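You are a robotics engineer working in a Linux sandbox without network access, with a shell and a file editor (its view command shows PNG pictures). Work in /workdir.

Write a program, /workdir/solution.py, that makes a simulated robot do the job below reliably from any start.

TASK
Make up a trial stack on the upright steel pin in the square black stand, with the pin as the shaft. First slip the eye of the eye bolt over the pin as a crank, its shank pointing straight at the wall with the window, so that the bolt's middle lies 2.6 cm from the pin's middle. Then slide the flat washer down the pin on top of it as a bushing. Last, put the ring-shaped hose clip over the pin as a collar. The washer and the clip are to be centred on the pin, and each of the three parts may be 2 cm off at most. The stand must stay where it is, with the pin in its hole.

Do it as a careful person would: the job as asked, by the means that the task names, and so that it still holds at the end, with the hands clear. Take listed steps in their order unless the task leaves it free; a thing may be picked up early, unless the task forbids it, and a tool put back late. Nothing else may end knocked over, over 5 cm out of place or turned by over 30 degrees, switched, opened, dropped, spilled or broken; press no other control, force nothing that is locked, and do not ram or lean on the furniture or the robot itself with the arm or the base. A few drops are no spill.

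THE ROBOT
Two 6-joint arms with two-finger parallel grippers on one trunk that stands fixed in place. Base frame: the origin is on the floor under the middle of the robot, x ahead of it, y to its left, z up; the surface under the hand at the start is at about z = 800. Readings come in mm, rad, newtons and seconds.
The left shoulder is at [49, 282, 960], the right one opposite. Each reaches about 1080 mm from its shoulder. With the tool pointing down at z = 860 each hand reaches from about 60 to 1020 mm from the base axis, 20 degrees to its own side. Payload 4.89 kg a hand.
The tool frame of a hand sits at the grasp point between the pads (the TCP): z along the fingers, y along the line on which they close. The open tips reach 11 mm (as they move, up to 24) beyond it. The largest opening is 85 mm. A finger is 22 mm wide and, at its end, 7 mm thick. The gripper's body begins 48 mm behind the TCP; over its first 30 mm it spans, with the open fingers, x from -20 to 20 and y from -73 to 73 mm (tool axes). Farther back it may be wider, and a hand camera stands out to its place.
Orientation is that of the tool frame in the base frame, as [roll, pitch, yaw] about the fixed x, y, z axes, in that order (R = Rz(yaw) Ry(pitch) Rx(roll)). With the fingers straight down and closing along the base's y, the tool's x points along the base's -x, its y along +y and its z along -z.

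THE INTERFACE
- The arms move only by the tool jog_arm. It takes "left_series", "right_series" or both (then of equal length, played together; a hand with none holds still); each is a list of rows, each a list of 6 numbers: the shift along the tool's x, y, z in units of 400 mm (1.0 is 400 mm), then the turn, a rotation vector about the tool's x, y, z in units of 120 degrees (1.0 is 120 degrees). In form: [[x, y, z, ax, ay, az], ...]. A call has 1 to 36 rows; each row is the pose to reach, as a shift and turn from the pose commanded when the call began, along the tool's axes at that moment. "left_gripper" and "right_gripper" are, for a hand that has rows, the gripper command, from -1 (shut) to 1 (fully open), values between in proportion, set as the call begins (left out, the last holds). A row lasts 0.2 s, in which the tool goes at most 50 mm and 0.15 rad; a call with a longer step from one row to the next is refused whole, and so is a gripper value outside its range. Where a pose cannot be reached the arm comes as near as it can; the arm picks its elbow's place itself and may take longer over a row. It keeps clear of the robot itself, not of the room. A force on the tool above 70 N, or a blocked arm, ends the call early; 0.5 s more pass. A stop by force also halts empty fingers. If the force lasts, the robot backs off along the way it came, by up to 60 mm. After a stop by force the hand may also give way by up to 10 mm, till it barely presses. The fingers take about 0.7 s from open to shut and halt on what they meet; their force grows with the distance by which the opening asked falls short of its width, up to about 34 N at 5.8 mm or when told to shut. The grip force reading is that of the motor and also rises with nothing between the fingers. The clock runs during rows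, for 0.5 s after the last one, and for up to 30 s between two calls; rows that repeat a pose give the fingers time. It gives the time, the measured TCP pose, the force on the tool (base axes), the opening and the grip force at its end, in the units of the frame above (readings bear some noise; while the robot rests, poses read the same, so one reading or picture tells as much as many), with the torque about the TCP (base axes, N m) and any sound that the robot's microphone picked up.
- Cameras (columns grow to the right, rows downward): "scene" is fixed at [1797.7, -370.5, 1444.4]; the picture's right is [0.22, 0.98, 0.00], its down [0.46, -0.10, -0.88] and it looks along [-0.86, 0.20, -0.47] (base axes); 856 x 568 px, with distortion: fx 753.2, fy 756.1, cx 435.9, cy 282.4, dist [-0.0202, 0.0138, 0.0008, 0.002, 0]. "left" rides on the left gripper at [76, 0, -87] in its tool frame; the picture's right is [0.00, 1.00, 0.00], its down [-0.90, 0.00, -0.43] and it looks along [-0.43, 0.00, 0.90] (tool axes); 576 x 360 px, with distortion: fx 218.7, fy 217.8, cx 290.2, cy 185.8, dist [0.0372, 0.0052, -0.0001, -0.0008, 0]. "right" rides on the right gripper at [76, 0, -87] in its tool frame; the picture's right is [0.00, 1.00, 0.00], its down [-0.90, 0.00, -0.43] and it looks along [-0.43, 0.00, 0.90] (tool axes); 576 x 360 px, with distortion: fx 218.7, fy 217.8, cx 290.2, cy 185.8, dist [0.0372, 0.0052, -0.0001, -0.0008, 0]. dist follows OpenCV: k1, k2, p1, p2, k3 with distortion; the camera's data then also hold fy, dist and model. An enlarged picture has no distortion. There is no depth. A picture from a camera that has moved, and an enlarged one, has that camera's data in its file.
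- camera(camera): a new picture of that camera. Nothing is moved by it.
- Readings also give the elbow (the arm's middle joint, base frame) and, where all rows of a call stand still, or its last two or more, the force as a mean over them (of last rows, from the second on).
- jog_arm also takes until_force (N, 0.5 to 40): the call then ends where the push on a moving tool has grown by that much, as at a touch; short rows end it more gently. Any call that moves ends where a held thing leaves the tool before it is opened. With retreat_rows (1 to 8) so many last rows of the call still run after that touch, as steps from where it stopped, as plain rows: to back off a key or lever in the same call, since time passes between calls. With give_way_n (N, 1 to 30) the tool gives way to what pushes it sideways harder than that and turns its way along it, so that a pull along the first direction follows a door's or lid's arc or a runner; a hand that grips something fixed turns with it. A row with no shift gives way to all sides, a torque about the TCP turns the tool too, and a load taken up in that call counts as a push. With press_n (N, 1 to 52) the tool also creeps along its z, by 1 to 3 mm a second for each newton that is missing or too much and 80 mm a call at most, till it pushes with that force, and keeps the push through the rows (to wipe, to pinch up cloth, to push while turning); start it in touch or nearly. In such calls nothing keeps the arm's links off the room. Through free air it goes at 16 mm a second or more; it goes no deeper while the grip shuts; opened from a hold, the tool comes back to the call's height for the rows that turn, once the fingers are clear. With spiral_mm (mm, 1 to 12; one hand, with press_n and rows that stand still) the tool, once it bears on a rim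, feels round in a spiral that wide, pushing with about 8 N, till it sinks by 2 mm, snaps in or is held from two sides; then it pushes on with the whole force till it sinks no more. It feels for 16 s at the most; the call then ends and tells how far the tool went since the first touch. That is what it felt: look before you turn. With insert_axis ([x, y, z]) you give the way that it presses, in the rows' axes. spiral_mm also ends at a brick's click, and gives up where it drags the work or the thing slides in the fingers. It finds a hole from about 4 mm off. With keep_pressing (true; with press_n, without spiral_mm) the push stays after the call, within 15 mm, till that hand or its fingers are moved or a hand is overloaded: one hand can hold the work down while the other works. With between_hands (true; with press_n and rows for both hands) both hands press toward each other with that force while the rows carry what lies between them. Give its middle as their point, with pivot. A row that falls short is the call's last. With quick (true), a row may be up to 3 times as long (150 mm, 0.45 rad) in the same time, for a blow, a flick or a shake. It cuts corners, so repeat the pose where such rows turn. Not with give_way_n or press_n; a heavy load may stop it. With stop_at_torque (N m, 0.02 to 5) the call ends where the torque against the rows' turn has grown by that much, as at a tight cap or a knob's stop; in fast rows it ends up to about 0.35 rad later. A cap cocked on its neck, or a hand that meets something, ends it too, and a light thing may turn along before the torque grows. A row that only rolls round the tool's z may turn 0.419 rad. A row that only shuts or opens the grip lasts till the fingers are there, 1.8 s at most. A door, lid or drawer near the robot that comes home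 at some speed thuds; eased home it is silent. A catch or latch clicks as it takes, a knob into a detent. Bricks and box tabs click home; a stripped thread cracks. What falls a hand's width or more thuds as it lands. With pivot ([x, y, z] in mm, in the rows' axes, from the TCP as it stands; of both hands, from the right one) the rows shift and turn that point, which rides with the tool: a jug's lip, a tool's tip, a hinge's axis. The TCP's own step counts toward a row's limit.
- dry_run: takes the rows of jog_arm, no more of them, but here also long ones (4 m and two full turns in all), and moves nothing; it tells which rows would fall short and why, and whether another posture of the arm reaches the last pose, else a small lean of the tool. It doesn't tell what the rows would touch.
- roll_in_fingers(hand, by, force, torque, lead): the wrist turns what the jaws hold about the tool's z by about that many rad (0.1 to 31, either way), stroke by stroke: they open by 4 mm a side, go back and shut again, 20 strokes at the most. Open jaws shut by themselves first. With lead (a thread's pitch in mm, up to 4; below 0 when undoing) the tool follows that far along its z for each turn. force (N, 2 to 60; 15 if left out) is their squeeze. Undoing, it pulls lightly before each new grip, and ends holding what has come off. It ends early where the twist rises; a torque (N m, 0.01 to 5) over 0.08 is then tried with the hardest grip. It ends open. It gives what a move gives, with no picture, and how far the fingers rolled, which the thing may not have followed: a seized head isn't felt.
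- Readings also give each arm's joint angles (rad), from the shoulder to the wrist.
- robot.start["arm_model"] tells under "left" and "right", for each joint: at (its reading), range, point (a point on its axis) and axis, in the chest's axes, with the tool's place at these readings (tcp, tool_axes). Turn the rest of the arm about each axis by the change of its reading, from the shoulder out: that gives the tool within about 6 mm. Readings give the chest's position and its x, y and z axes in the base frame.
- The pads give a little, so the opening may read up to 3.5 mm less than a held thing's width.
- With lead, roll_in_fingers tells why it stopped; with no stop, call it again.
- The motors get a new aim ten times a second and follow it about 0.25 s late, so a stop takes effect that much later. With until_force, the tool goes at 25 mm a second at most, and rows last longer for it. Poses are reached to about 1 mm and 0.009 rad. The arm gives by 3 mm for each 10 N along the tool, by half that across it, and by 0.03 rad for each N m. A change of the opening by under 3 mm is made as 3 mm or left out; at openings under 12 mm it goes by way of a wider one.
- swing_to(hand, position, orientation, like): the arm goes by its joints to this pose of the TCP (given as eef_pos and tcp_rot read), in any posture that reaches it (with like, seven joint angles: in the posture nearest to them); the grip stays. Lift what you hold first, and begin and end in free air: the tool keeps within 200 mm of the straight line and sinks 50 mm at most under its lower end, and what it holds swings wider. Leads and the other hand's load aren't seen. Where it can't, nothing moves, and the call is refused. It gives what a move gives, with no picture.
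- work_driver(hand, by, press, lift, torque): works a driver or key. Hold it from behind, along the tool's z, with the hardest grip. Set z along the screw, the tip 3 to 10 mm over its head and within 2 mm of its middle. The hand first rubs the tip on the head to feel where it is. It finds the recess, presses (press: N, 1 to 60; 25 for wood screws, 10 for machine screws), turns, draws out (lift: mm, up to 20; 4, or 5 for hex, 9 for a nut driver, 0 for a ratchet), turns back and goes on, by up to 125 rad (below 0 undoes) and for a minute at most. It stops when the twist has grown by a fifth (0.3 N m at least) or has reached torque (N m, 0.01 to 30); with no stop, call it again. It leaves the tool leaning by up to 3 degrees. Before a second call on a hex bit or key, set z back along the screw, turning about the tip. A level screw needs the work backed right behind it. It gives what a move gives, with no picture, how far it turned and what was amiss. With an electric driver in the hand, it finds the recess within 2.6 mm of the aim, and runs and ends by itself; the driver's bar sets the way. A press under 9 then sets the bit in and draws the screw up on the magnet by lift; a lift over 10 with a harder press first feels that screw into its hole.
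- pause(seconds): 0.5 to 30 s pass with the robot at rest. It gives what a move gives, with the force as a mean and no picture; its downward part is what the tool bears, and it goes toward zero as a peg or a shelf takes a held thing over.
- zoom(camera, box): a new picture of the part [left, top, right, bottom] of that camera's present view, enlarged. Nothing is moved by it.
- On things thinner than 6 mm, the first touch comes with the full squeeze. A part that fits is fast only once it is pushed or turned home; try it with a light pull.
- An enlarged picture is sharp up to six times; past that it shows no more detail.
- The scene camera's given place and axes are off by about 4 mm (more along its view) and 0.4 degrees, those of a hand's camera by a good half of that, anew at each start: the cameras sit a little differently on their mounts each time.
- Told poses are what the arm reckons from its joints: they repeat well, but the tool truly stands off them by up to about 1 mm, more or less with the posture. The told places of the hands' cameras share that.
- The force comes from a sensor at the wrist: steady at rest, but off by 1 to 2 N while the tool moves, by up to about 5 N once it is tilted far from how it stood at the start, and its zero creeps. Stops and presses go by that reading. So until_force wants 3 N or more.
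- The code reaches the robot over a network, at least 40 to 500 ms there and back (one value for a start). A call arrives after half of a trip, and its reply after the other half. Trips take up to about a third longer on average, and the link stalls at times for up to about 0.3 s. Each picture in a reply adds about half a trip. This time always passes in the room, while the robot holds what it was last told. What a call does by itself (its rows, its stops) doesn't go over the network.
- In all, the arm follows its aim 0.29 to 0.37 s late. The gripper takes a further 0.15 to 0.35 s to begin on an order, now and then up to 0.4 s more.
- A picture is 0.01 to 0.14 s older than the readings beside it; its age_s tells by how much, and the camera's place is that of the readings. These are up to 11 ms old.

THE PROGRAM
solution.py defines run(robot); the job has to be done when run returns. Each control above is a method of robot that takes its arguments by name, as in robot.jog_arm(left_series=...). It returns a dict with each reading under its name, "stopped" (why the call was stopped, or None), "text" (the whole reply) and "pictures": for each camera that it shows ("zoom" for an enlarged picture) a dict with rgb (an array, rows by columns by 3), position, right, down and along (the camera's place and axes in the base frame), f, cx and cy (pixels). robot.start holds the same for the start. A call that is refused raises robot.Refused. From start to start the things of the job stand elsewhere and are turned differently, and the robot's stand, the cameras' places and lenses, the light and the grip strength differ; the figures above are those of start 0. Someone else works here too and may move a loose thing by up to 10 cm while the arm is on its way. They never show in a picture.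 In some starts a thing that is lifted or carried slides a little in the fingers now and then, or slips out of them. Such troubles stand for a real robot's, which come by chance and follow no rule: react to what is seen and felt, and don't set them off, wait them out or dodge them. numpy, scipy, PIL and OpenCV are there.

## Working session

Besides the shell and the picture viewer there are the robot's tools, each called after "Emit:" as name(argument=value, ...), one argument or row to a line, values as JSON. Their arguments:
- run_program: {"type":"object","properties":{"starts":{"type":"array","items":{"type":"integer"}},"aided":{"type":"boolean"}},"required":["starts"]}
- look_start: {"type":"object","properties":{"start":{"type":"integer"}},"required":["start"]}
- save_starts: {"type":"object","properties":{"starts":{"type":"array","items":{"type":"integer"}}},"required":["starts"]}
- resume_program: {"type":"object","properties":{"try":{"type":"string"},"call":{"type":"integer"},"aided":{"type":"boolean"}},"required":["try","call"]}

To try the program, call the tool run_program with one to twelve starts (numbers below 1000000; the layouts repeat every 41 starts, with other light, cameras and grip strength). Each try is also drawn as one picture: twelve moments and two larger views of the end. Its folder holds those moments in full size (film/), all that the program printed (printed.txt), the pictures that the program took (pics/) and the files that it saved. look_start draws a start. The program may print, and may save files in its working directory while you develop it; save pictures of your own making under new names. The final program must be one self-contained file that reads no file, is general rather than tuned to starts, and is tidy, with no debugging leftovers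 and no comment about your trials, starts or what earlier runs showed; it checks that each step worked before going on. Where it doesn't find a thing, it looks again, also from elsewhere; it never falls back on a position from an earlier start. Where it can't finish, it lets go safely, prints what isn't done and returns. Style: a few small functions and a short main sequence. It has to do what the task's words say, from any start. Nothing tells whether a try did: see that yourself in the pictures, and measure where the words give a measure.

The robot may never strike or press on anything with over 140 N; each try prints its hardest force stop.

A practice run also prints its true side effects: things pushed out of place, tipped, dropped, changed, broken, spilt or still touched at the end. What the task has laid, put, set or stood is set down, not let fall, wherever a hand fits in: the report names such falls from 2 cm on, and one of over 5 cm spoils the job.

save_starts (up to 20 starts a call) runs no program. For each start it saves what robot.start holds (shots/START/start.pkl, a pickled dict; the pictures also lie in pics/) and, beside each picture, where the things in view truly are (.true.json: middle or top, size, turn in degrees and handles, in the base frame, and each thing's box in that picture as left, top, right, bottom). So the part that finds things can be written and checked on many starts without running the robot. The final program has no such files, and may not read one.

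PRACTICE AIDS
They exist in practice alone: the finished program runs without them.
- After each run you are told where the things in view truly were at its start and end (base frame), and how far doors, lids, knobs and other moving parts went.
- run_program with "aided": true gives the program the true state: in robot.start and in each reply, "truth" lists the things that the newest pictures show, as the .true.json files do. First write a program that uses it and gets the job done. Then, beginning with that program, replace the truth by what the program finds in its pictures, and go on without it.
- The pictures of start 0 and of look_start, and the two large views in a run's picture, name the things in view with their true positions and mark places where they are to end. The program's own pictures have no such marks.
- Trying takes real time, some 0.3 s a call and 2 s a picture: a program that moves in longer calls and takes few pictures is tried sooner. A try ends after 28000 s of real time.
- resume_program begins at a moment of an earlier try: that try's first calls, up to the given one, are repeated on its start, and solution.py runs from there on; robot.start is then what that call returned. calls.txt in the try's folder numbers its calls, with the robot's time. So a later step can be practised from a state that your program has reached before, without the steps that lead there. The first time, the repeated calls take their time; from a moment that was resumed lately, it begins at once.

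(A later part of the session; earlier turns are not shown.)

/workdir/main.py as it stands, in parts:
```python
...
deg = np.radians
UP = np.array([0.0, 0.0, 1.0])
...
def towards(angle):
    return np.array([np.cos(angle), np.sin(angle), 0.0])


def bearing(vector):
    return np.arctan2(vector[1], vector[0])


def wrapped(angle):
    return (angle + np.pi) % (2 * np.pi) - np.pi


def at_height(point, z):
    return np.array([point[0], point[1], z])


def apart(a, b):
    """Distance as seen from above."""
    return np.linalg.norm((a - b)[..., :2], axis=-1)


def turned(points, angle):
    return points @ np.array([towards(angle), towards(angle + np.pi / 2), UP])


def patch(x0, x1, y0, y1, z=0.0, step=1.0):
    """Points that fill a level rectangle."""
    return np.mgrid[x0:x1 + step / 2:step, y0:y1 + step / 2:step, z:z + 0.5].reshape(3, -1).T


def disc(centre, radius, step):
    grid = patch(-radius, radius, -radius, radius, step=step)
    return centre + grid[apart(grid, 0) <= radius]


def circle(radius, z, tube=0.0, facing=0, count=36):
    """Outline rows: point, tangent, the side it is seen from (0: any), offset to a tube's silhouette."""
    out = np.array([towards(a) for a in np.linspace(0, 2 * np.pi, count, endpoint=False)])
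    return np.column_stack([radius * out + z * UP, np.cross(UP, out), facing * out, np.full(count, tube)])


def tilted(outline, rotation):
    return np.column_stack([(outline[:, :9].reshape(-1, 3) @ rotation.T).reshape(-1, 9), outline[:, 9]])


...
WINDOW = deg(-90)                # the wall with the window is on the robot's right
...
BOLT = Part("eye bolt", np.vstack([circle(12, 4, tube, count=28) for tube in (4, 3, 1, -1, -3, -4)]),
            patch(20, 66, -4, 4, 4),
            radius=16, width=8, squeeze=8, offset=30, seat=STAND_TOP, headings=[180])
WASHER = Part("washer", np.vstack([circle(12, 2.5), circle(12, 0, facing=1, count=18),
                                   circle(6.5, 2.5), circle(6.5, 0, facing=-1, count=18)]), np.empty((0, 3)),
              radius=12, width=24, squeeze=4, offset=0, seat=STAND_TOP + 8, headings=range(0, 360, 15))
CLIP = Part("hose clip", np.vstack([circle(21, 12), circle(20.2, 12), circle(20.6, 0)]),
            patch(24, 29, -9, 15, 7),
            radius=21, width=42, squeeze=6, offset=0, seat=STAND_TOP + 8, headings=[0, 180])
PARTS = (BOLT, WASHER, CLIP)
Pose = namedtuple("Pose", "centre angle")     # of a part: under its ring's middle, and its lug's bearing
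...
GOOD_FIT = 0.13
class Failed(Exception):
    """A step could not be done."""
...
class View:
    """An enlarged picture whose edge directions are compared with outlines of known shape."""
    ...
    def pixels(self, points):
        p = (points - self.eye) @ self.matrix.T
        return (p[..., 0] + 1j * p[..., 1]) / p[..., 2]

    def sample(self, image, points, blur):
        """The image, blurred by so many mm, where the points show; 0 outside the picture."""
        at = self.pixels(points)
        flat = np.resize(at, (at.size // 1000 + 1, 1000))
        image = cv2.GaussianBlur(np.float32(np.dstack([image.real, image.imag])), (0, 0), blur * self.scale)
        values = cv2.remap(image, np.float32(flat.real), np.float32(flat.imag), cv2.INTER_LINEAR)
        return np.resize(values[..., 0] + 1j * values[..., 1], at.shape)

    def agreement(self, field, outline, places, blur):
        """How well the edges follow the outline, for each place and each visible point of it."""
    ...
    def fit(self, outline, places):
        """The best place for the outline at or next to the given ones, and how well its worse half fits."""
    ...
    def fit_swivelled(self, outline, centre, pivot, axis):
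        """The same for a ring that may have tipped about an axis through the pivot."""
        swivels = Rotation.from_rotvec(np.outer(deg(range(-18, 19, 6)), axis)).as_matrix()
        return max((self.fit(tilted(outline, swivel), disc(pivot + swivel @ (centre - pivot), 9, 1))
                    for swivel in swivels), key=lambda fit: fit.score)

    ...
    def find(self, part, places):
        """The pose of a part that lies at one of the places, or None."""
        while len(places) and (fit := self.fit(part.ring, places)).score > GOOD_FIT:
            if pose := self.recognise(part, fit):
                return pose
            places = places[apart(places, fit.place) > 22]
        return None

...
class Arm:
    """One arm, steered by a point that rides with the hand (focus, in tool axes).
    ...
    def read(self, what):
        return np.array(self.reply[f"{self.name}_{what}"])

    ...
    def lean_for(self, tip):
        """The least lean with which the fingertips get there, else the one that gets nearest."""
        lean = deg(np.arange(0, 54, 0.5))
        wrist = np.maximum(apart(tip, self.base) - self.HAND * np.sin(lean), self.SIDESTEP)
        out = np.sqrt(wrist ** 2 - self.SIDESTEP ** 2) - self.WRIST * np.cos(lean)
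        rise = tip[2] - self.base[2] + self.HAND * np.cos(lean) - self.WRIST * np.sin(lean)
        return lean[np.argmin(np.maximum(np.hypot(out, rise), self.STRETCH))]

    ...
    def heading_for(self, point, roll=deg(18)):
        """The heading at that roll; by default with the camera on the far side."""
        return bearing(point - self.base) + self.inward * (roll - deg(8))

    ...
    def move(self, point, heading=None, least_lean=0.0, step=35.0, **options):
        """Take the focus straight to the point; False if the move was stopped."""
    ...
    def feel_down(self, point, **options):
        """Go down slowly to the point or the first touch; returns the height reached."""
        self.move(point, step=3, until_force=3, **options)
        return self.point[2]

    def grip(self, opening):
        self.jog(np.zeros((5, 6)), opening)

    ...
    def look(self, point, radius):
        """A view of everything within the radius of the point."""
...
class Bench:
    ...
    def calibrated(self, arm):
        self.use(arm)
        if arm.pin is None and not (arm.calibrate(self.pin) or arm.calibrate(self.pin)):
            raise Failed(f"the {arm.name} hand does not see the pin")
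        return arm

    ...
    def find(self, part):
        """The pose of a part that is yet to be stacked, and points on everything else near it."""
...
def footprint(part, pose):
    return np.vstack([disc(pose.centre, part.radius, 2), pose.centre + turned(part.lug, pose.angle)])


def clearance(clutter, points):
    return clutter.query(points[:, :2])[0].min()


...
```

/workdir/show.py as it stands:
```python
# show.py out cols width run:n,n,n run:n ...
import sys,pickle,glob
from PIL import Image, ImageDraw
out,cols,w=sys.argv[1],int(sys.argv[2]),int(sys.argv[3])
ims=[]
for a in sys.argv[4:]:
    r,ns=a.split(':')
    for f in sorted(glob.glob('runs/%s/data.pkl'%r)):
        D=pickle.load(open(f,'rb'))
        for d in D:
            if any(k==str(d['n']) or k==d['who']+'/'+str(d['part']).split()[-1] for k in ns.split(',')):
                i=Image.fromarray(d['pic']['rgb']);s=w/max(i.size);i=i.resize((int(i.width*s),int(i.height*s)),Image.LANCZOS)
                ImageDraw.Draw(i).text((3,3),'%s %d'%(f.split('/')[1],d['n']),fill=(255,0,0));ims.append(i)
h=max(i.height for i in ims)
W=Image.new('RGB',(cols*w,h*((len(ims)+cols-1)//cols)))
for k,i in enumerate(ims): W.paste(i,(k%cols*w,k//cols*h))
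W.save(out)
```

```bash
cd /workdir && cat > ev7.py <<'E'
exec(open('main.py').read())
import pickle,glob,sys
np.set_printoptions(precision=2,suppress=True,linewidth=200)
def tru(T,n):
    t=T.get(n)
    if not t: return None
    y=deg(t.get('yaw',0));c=at_height(t['centre'],800)
    if n=='eye bolt': return c-26.5*towards(y)
    if n=='hose clip': return c-3.5*towards(y-np.pi/2)
    return c
def inside(v,c,r):
    px=v.pixels(c+circle(r,0)[:,:3]);h,w=v.grey.shape
    return px.real.min()>0 and px.imag.min()>0 and px.real.max()<w and px.imag.max()<h
def views(pat):
    for f in sorted(glob.glob('runs/%s/data.pkl'%pat)):
        for d in pickle.load(open(f,'rb')):
            d['id']='%s:%d'%(f[5:-9],d['n']);yield d
if __name__=='__main__':
  for pat in ('009_start[37]','01[01]*'):
   for d in views(pat):
    if '011_start7' in d['id'] and d['n']>90: continue
    t=tru(d['T'],'washer')
    if d['who'] in('look_down_on','pick_up') and t is not None and d['T']['washer']['centre'][2]<805:
        v=View(d['pic'],d['P'],d['shift'])
        if not inside(v,t,14): continue
    elif d['who']=='is_seated' and d['part']!='hose clip': v=View(d['pic'],d['P'],d['shift']);t=at_height(d['P'],826)
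    else: continue
    f=v.fit(WASHER.ring,disc(t,10,1))
    print(d['id'],d['who'][:7],d['part'] if d['who']=='is_seated' else '','%.2f'%f.score,np.array([v.agreement(v.edges,circle(r,2.5),f.place[None],0.3).mean() for r in (7.5,8,8.5,9,9.5,10,10.5,11)]))
E
python3 ev7.py; python3 show.py pics/a.png 3 500 011_start7:77,85 011_start0:114,117,125,127
```

```text
009_start3:23 look_do  0.38 [0.38 0.51 0.55 0.53 0.48 0.38 0.24 0.33]
009_start3:43 is_seat eye bolt 0.49 [0.5  0.53 0.59 0.65 0.66 0.69 0.64 0.53]
009_start3:46 look_do  0.38 [0.39 0.48 0.52 0.52 0.49 0.39 0.26 0.36]
009_start3:52 look_do  0.68 [0.71 0.69 0.73 0.71 0.64 0.55 0.71 0.88]
009_start3:54 look_do  0.26 [0.19 0.22 0.23 0.22 0.23 0.3  0.37 0.51]
009_start3:66 pick_up  0.67 [0.27 0.23 0.3  0.38 0.43 0.47 0.54 0.72]
009_start3:83 is_seat washer 0.55 [0.17 0.18 0.2  0.22 0.24 0.24 0.28 0.39]
009_start7:4 look_do  0.30 [0.36 0.37 0.38 0.4  0.43 0.47 0.51 0.54]
009_start7:53 is_seat eye bolt 0.59 [0.47 0.55 0.62 0.61 0.61 0.71 0.72 0.56]
009_start7:58 look_do  0.62 [0.66 0.68 0.72 0.71 0.67 0.61 0.52 0.58]
009_start7:60 look_do  0.37 [0.31 0.33 0.33 0.3  0.3  0.33 0.42 0.56]
009_start7:72 pick_up  0.69 [0.02 0.   0.   0.   0.03 0.14 0.28 0.48]
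009_start7:86 look_do  0.51 [0.51 0.61 0.66 0.66 0.6  0.47 0.41 0.56]
009_start7:88 look_do  0.42 [0.39 0.36 0.34 0.32 0.33 0.43 0.53 0.62]
009_start7:91 pick_up  0.75 [0.02 0.   0.   0.   0.01 0.09 0.23 0.4 ]
009_start7:98 look_do  0.46 [0.42 0.34 0.26 0.26 0.35 0.48 0.57 0.64]
009_start7:101 pick_up  0.73 [ 0.02  0.   -0.   -0.    0.    0.02  0.12  0.33]
009_start7:118 is_seat washer 0.50 [0.2  0.18 0.18 0.23 0.26 0.29 0.32 0.35]
010_start0:89 look_do  0.19 [0.09 0.12 0.15 0.16 0.17 0.22 0.32 0.42]
010_start0:92 pick_up  0.42 [0.14 0.09 0.12 0.14 0.12 0.08 0.17 0.46]
010_start0:99 look_do  0.17 [0.1  0.16 0.21 0.23 0.21 0.21 0.26 0.35]
010_start0:102 pick_up  0.42 [0.14 0.12 0.12 0.14 0.13 0.11 0.21 0.47]
010_start3:80 look_do  0.23 [0.2  0.19 0.2  0.21 0.23 0.3  0.36 0.43]
010_start3:92 pick_up  0.67 [0.24 0.2  0.26 0.34 0.41 0.46 0.54 0.73]
010_start7:4 look_do  0.32 [0.34 0.26 0.28 0.37 0.46 0.52 0.55 0.55]
010_start7:88 look_do  0.36 [0.37 0.37 0.35 0.31 0.32 0.38 0.45 0.57]
010_start7:100 pick_up  0.68 [0.03 0.   0.   0.03 0.14 0.28 0.38 0.56]
011_start0:57 is_seat eye bolt 0.47 [0.41 0.36 0.39 0.44 0.45 0.46 0.51 0.63]
011_start0:74 look_do  0.18 [0.08 0.05 0.05 0.08 0.13 0.2  0.27 0.4 ]
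011_start0:76 look_do  0.17 [0.14 0.19 0.2  0.17 0.15 0.19 0.29 0.41]
011_start0:79 pick_up  0.41 [0.19 0.11 0.07 0.07 0.09 0.14 0.27 0.45]
011_start0:96 is_seat washer 0.31 [0.02 0.05 0.05 0.08 0.09 0.11 0.15 0.32]
011_start3:23 look_do  0.42 [0.43 0.51 0.53 0.51 0.47 0.39 0.27 0.34]
011_start3:43 is_seat eye bolt 0.40 [0.41 0.4  0.42 0.45 0.49 0.51 0.53 0.6 ]
011_start3:54 look_do  0.69 [0.71 0.69 0.73 0.7  0.63 0.56 0.71 0.87]
011_start7:4 look_do  0.29 [0.34 0.31 0.33 0.38 0.42 0.46 0.48 0.52]
011_start7:55 is_seat eye bolt 0.50 [0.52 0.49 0.47 0.5  0.54 0.55 0.6  0.65]
011_start7:67 look_do  0.29 [0.26 0.24 0.2  0.17 0.18 0.23 0.32 0.47]
011_start7:77 pick_up  0.67 [0.65 0.64 0.62 0.59 0.53 0.46 0.44 0.57]
011_start7:81 look_do  0.33 [0.22 0.26 0.27 0.22 0.23 0.3  0.36 0.45]
011_start7:85 pick_up  0.68 [0.67 0.65 0.63 0.6  0.52 0.42 0.39 0.52]
011_start7:89 look_do  0.34 [0.26 0.25 0.26 0.23 0.21 0.26 0.38 0.53]
```

View /workdir/pics/a.png

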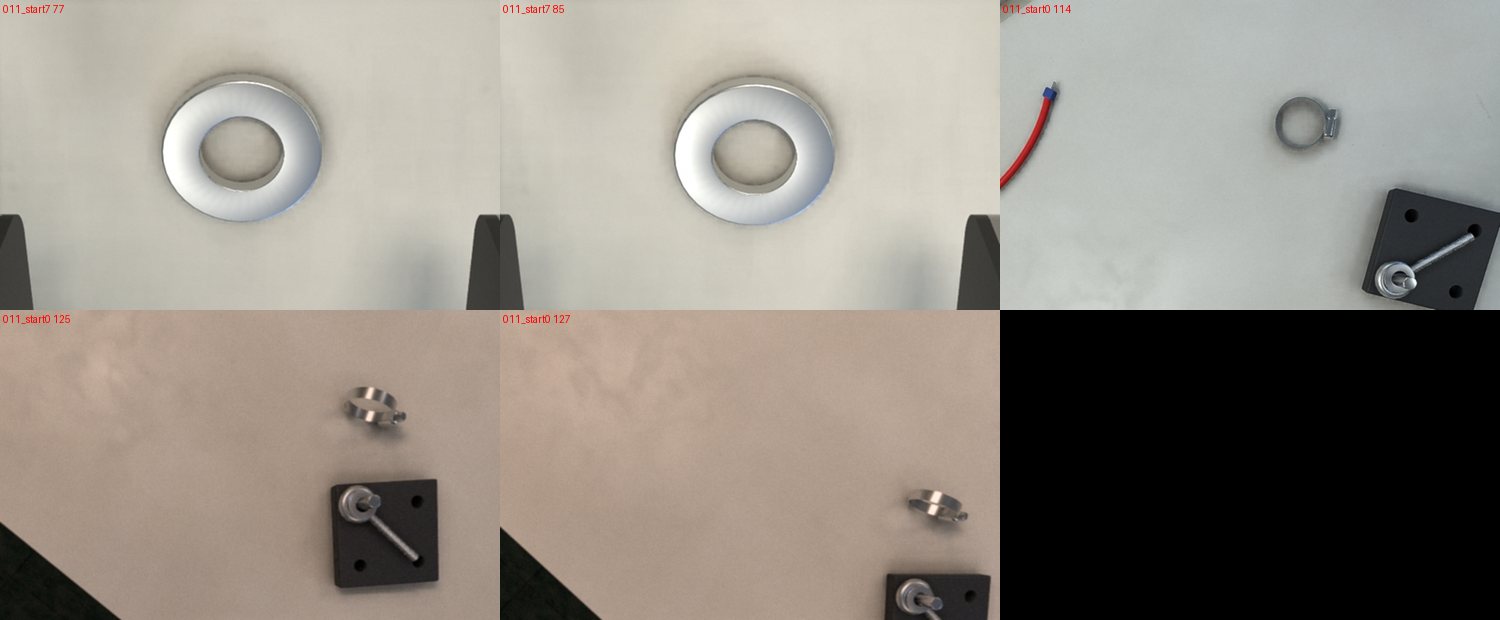

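```bash
cd /workdir && cat > ev8.py <<'E'
from ev7 import *
import json
PN={p.name:p for p in PARTS}
for pat in ('009_start[037]','011*'):
  k=0
  for d in views(pat):
    v=View(d['pic'],d['P'],d['shift'])
    if d['who']=='is_seated' and d['part']!='hose clip' and d['rad']!=22:
        c=at_height(d['P'],828);p=disc(c,10,0.4);p=p[apart(p,c)>7]
        g=v.sample(v.grey,p,0.1).real
        ref=np.median(v.sample(v.grey,at_height(c,818)+np.array([[12,-20,0],[-12,-20,0.]]),2).real)
        print(d['id'],d['part'],'ref %.0f dark %.2f'%(ref,(g<ref).mean()),np.percentile(g,[5,15,25,50]))
    if d['who']=='aim' and d['rad'] not in (14,22):
        part=PN[d['part']];pads=d['tcp']+d['axes']@Arm.TIP;c=pads+part.offset*d['axes'][:,0];o=[]
        for t in range(-18,19,6):
            S=Rotation.from_rotvec(deg(t)*d['axes'][:,1]).as_matrix()
            L=Rotation.align_vectors([-d['axes'][:,2]],[UP])[0].as_matrix()
            ol=tilted(part.ring,S@L);f=v.fit(ol,disc(pads+S@(c-pads),9,1))
            o.append('%.2f/%.2f %4.1f'%(f.score,v.agreement(v.edges,ol,f.place[None],0.3).mean(),((f.place-d['tcp'])@d['axes'])[0]))
        print(d['id'],d['part'][-4:],' | '.join(o),d['T'][d['part']]['tilt'])
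o={}
for s in range(20):
    T=json.load(open(f'shots/{s}/pics/000_scene.true.json'));T={t['name']:t for t in (T if isinstance(T,list) else T['things'])}
    for p in PARTS: o.setdefault(p.name,[]).append(int(min(apart(tru(T,p.name),np.array([60,y,0])) for y in (420,-420))))
for k in o: print(k,o[k])
st=pickle.load(open('shots/0/start.pkl','rb'));print(st['arm_model']['right']['range'])
E
python3 ev8.py
```

```text
009_start0:47 bolt 0.55/0.70 27.3 | 0.50/0.67 29.2 | 0.42/0.63 30.6 | 0.35/0.61 32.0 | 0.29/0.55 34.0 | 0.24/0.53 35.1 | 0.21/0.48 36.2 9
009_start0:55 bolt 0.44/0.64 26.9 | 0.45/0.64 28.3 | 0.45/0.64 29.7 | 0.38/0.61 31.6 | 0.37/0.59 33.3 | 0.28/0.53 34.6 | 0.24/0.50 35.2 4
009_start0:63 eye bolt ref 30 dark 0.32 [16.64 19.45 23.77 57.95]
009_start3:35 bolt 0.30/0.52 25.1 | 0.32/0.54 26.4 | 0.35/0.56 27.9 | 0.36/0.55 29.5 | 0.33/0.53 31.3 | 0.22/0.46 32.7 | 0.15/0.41 33.8 0
009_start3:43 eye bolt ref 36 dark 0.30 [ 8.75 22.   29.5  58.8 ]
009_start3:75 sher 0.12/0.45 -2.7 | 0.21/0.50 -2.1 | 0.27/0.53 -1.7 | 0.59/0.70 -0.9 | 0.62/0.75 -0.8 | 0.47/0.65 -1.3 | 0.28/0.52  0.4 0
009_start3:83 washer ref 31 dark 0.00 [80.49 84.73 86.15 89.88]
009_start3:100 clip -0.01/0.32 -1.3 | 0.03/0.38 -1.7 | 0.06/0.36 -1.2 | 0.16/0.46 -3.3 | 0.04/0.39 -1.0 | -0.05/0.26 -2.4 | -0.00/0.31  3.7 0
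009_start7:45 bolt 0.40/0.62 24.3 | 0.43/0.64 25.7 | 0.48/0.66 27.2 | 0.49/0.66 28.9 | 0.41/0.62 30.8 | 0.29/0.55 31.9 | 0.23/0.51 33.1 3
009_start7:53 eye bolt ref 37 dark 0.34 [ 5.58 17.66 27.94 57.31]
009_start7:81 sher -0.00/0.13 -7.8 | -0.01/0.13 -8.2 | -0.02/0.12 -8.0 | -0.02/0.11 -8.1 | -0.04/0.10 -6.9 | -0.05/0.10 -6.6 | -0.04/0.10 -7.1 70
009_start7:110 sher 0.19/0.47 -0.9 | 0.24/0.51 -1.3 | 0.37/0.57  0.4 | 0.67/0.75 -0.0 | 0.48/0.65 -0.0 | 0.25/0.51 -0.4 | 0.11/0.41  1.2 180
009_start7:118 washer ref 45 dark 0.00 [112.8  117.54 120.63 125.55]
009_start7:139 clip 0.01/0.33 -3.1 | 0.03/0.35 -2.3 | 0.20/0.46 -4.2 | 0.08/0.39 -1.8 | 0.01/0.33 -2.3 | 0.01/0.29  3.4 | -0.01/0.25 -3.7 0
011_start0:48 bolt 0.33/0.58 23.4 | 0.36/0.60 26.4 | 0.37/0.61 28.0 | 0.34/0.59 29.8 | 0.31/0.56 31.4 | 0.22/0.51 32.5 | 0.16/0.47 33.8 0
011_start0:57 eye bolt ref 35 dark 0.35 [ 6.07 10.61 20.45 59.79]
011_start0:87 sher 0.07/0.37 -2.9 | 0.11/0.41 -2.3 | 0.17/0.46 -1.7 | 0.35/0.55 -0.7 | 0.43/0.59 -0.5 | 0.21/0.42 -1.0 | 0.08/0.32  0.7 1
011_start0:96 washer ref 32 dark 0.00 [53.86 61.37 81.03 90.37]
011_start3:34 bolt 0.26/0.50 23.4 | 0.28/0.51 25.0 | 0.31/0.54 26.6 | 0.28/0.53 28.4 | 0.23/0.49 31.4 | 0.18/0.44 32.8 | 0.11/0.39 33.4 0
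011_start3:43 eye bolt ref 38 dark 0.35 [ 5.51  9.24 20.29 64.49]
011_start7:46 bolt 0.37/0.60 21.8 | 0.33/0.59 25.2 | 0.43/0.64 26.4 | 0.42/0.63 28.3 | 0.32/0.58 28.6 | 0.26/0.54 30.7 | 0.20/0.49 32.8 1
011_start7:55 eye bolt ref 39 dark 0.36 [ 5.66 10.01 19.31 67.87]
eye bolt [1037, 1037, 826, 770, 828, 1042, 891, 1010, 963, 1041, 918, 846, 1058, 955, 1055, 856, 946, 1006, 835, 1044]
washer [676, 612, 691, 661, 714, 686, 910, 731, 691, 748, 691, 707, 781, 660, 839, 706, 737, 717, 769, 732]
hose clip [1025, 829, 1002, 869, 1042, 995, 967, 973, 1021, 1020, 850, 970, 956, 995, 929, 978, 958, 1026, 1001, 934]
[[-2.96706, 2.96706], [-1.65806, 1.95477], [0.0, 0.0], [0.03491, 2.86234], [-1.15192, 4.76475], [-2.96706, 2.96706], [-3.05433, 3.05433]]
```

```bash
cd /workdir && cat > ed.py <<'E'
class Ed:
    def __init__(s,f='main.py'): s.f=f;s.s=open(f).read()
    def sub(s,a,b):
        assert s.s.count(a)==1,(s.s.count(a),a);s.s=s.s.replace(a,b)
    def rep(s,a,b,new):
        i=s.s.index(a);j=s.s.index(b,i) if b else len(s.s);s.s=s.s[:i]+new+s.s[j:]
    def save(s):
        open(s.f,'w').write(s.s);t=open('main.py').read()+open('dev.py').read();open('solution.py','w').write(t);exec(t,{})
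E
python3 - <<'E'
from ed import Ed
e=Ed()
e.rep("    def fit_swivelled","    def find(self, part, places)",'''    def fit_swivelled(self, outline, centre, pivot, axis):
        """The same for a ring that may have tipped about an axis through the pivot; in doubt, by less."""
        fits = {}
        for tilt in deg(range(-18, 19, 6)):
            swivel = Rotation.from_rotvec(tilt * axis).as_matrix()
            fits[tilt] = self.fit(tilted(outline, swivel), disc(pivot + swivel @ (centre - pivot), 9, 1))
        return fits[max(fits, key=lambda tilt: fits[tilt].score - 0.35 * abs(tilt))]

    def recognise(self, part, fit):
        """The part's pose if the ring fits well and has the part's lug, else None."""
        if fit.score < GOOD_FIT:
            return None
        if not len(part.lug):
            return Pose(fit.place, 0.0)
        angles = deg(np.arange(360))
        busy = self.sample(self.busy, fit.place + [turned(part.lug, a) for a in angles], 0.5).real.mean(axis=1)
        return Pose(fit.place, angles[np.argmax(busy)]) if busy.max() > 0.2 else None

    def brightness(self, points):
        return self.sample(self.grey, points, 0.3).real

''')
e.sub("self.sample(self.grey, corner + patch(0, 499, 0, 499), 1).real.reshape","self.brightness(corner + patch(0, 499, 0, 499)).reshape")
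e.sub("view.sample(view.grey, top + shaft, 0.5).real.mean()","view.brightness(top + shaft).mean()")
e.sub("return towards(bearing(point - self.base))","return towards(self.heading_for(point))")
e.sub("- self.HAND * np.sin(lean), self.SIDESTEP)","- 0.98 * self.HAND * np.sin(lean), self.SIDESTEP)")
e.sub("    STRETCH, SIDESTEP, WRIST, HAND = 810.0, 130.0, 100.0, 266.0\n","    STRETCH, SIDESTEP, WRIST, HAND = 810.0, 130.0, 100.0, 266.0\n    UPRIGHT_REACH, FULL_REACH = 905.0, 1086.0\n")
e.rep("def plan_slide","def pick_up",'''def slide_goal(bench, arm, part, pose, clutter):
    """A free place within upright reach to which the arm can draw the part, and how poor a choice that is."""
    def cost(goal):
        way = np.linspace(pose.centre, goal, 20)[2:]
        beyond = max(0, apart(goal, arm.base) + part.offset - arm.UPRIGHT_REACH) + max(0, bench.pin[0] - 150 - goal[0])
        room = 20 * min(clearance(clutter, way), part.radius + 15) + 3 * min(clearance(clutter, goal[None]), 65)
        return apart(goal, pose.centre) + 4 * beyond - room
    goals = disc(pose.centre, 260, 13)
    length, pull = apart(goals, pose.centre), (pose.centre - goals) @ arm.outward(pose.centre)
    goal = min(goals[(length > 25) & (pull > (-1 if part is BOLT else 0.78) * length)], key=cost)
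    return goal, cost(goal)


def plan_slide(bench, part, pose, clutter):
    """The arm, the goal, and how far beyond the ring's middle the fingers pull: behind the ring, else inside it."""
    plans = []
    for arm in bench.arms:
        outward, spare = arm.outward(pose.centre), arm.FULL_REACH - apart(pose.centre, arm.base)
        behind = ((footprint(part, pose) - pose.centre) @ outward).max() + part.ring[:, 2].max()
        beyond = behind if part is not BOLT and behind < spare else min(-1.5, spare)
        hook = pose.centre + beyond * outward
        wrist_hits_pin = arm.lean_for(hook + 8 * UP) > deg(41) and apart(hook - 290 * outward, bench.pin) < 65
        if beyond > -part.radius and not wrist_hits_pin:
            goal, cost = slide_goal(bench, arm, part, pose, clutter)
            plans.append((cost + 200 * (beyond < 0) + 200 * (spare < 0), arm, goal, beyond))
    if not plans:
        raise Failed(f"the {part.name} is out of reach")
    return min(plans, key=lambda plan: plan[0])[1:]


def slide_clear(bench, part, pose, clutter):
    """Draw the part over the bench with the fingertips to where it can be gripped."""
    arm, goal, beyond = plan_slide(bench, part, pose, clutter)
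    bench.calibrated(arm).focus = Arm.HEEL
    outward, lean = arm.outward(pose.centre), deg(30)
    above = pose.centre + min(beyond, 0) * outward + 28 * UP
    arm.move(above - 30 * outward + 65 * UP, arm.heading_for(above), lean, opening=2 * part.radius + 25)
    arm.move(above, least_lean=lean)
    close = arm.look(pose.centre, part.radius + 20).fit(part.ring, disc(pose.centre, 10, 1))
    if close.score < GOOD_FIT:
        return
    hook, end = close.place + beyond * outward, goal + beyond * arm.outward(goal)
    arm.grip(1.3 * part.radius if beyond > 0 else 0)
    arm.move(hook + 20 * UP, arm.heading_for(hook), lean)
    z = arm.feel_down(hook - 4 * UP, least_lean=lean) - 0.5
    if z < hook[2] + 14:
        arm.move(at_height(hook, z), least_lean=lean)
        arm.move(at_height(end, z), arm.heading_for(end), lean, step=8)
        bench.last_seen[part.name] = goal


''')
e.sub("    return fit.score > GOOD_FIT\n\n\ndef thread","    return fit.score > GOOD_FIT or part is CLIP      # the clip is wide enough to go on unmeasured\n\n\ndef thread")
e.sub('''        if fit.score > 2 * GOOD_FIT:
            self.pin = fit.place
        return fit.score > 2 * GOOD_FIT''','''        if fit.score > GOOD_FIT:
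            self.pin = fit.place
        return fit.score > GOOD_FIT''')
e.sub('''    return bool(pose) and (part is not BOLT or abs(wrapped(pose.angle - WINDOW)) < deg(12))
''','''    if pose and part is WASHER:      # it covers the gap in the bolt's eye, which is darker than the stand
        return (view.brightness(seat + circle(8.5, 2)[:, :3]) < np.percentile(view.grey, 20)).mean() < 0.12
    return bool(pose) and (part is CLIP or abs(wrapped(pose.angle - WINDOW)) < deg(12))
''')
e.save()
E
cat > ev9.py <<'E'
from ev7 import *
for pat in sys.argv[1:]:
  for d in views(pat):
    if d['who']=='is_seated' and d['part']!='hose clip' and d['rad']!=22:
        v=View(d['pic'],d['P'],d['shift'])
        c=at_height(d['P'],826);ref=np.percentile(v.grey,20 if d['part']=='washer' else 8)
        print(d['id'],d['part'],int(ref),[round((v.brightness(c+circle(r,2)[:,:3])<ref).mean(),2) for r in (7,7.5,8,8.5,9)])
E
python3 ev9.py '009*' '011*'
```

```text
009_start0:63 eye bolt 32 [np.float64(0.61), np.float64(0.5), np.float64(0.44), np.float64(0.36), np.float64(0.28)]
009_start3:43 eye bolt 36 [np.float64(0.75), np.float64(1.0), np.float64(0.56), np.float64(0.14), np.float64(0.0)]
009_start3:83 washer 32 [np.float64(0.0), np.float64(0.0), np.float64(0.0), np.float64(0.0), np.float64(0.0)]
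009_start7:53 eye bolt 39 [np.float64(0.97), np.float64(0.69), np.float64(0.53), np.float64(0.42), np.float64(0.19)]
009_start7:118 washer 49 [np.float64(0.0), np.float64(0.0), np.float64(0.0), np.float64(0.0), np.float64(0.0)]
011_start0:57 eye bolt 35 [np.float64(0.58), np.float64(0.53), np.float64(0.44), np.float64(0.36), np.float64(0.31)]
011_start0:96 washer 35 [np.float64(0.0), np.float64(0.0), np.float64(0.0), np.float64(0.0), np.float64(0.0)]
011_start3:43 eye bolt 38 [np.float64(0.56), np.float64(0.53), np.float64(0.47), np.float64(0.39), np.float64(0.31)]
011_start7:55 eye bolt 40 [np.float64(0.53), np.float64(0.53), np.float64(0.47), np.float64(0.36), np.float64(0.31)]
```

```bash
cd /workdir && python3 - <<'E'
from ed import Ed
e=Ed()
e.sub("(view.brightness(seat + circle(8.5, 2)[:, :3]) < np.percentile(view.grey, 20)).mean() < 0.12","(view.brightness(pose.centre + circle(7.7, 2)[:, :3]) < np.percentile(view.grey, 20)).mean() < 0.25")
e.save()
E
cat > st.sh <<'E'
#!/bin/bash
# compact view of a run's logs: st.sh NNN [grep pattern]
for d in runs/$1_*; do echo "== $d"; grep -E "${2:-.}" $d/printed.txt | sed -E 's/ +/ /g; s/\[ /[/g; s/ 800\. ?\]/]/; s/ 854\. ?\]/]/' | cut -c1-170; done
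E
chmod +x st.sh
```

```text
(no output)
```

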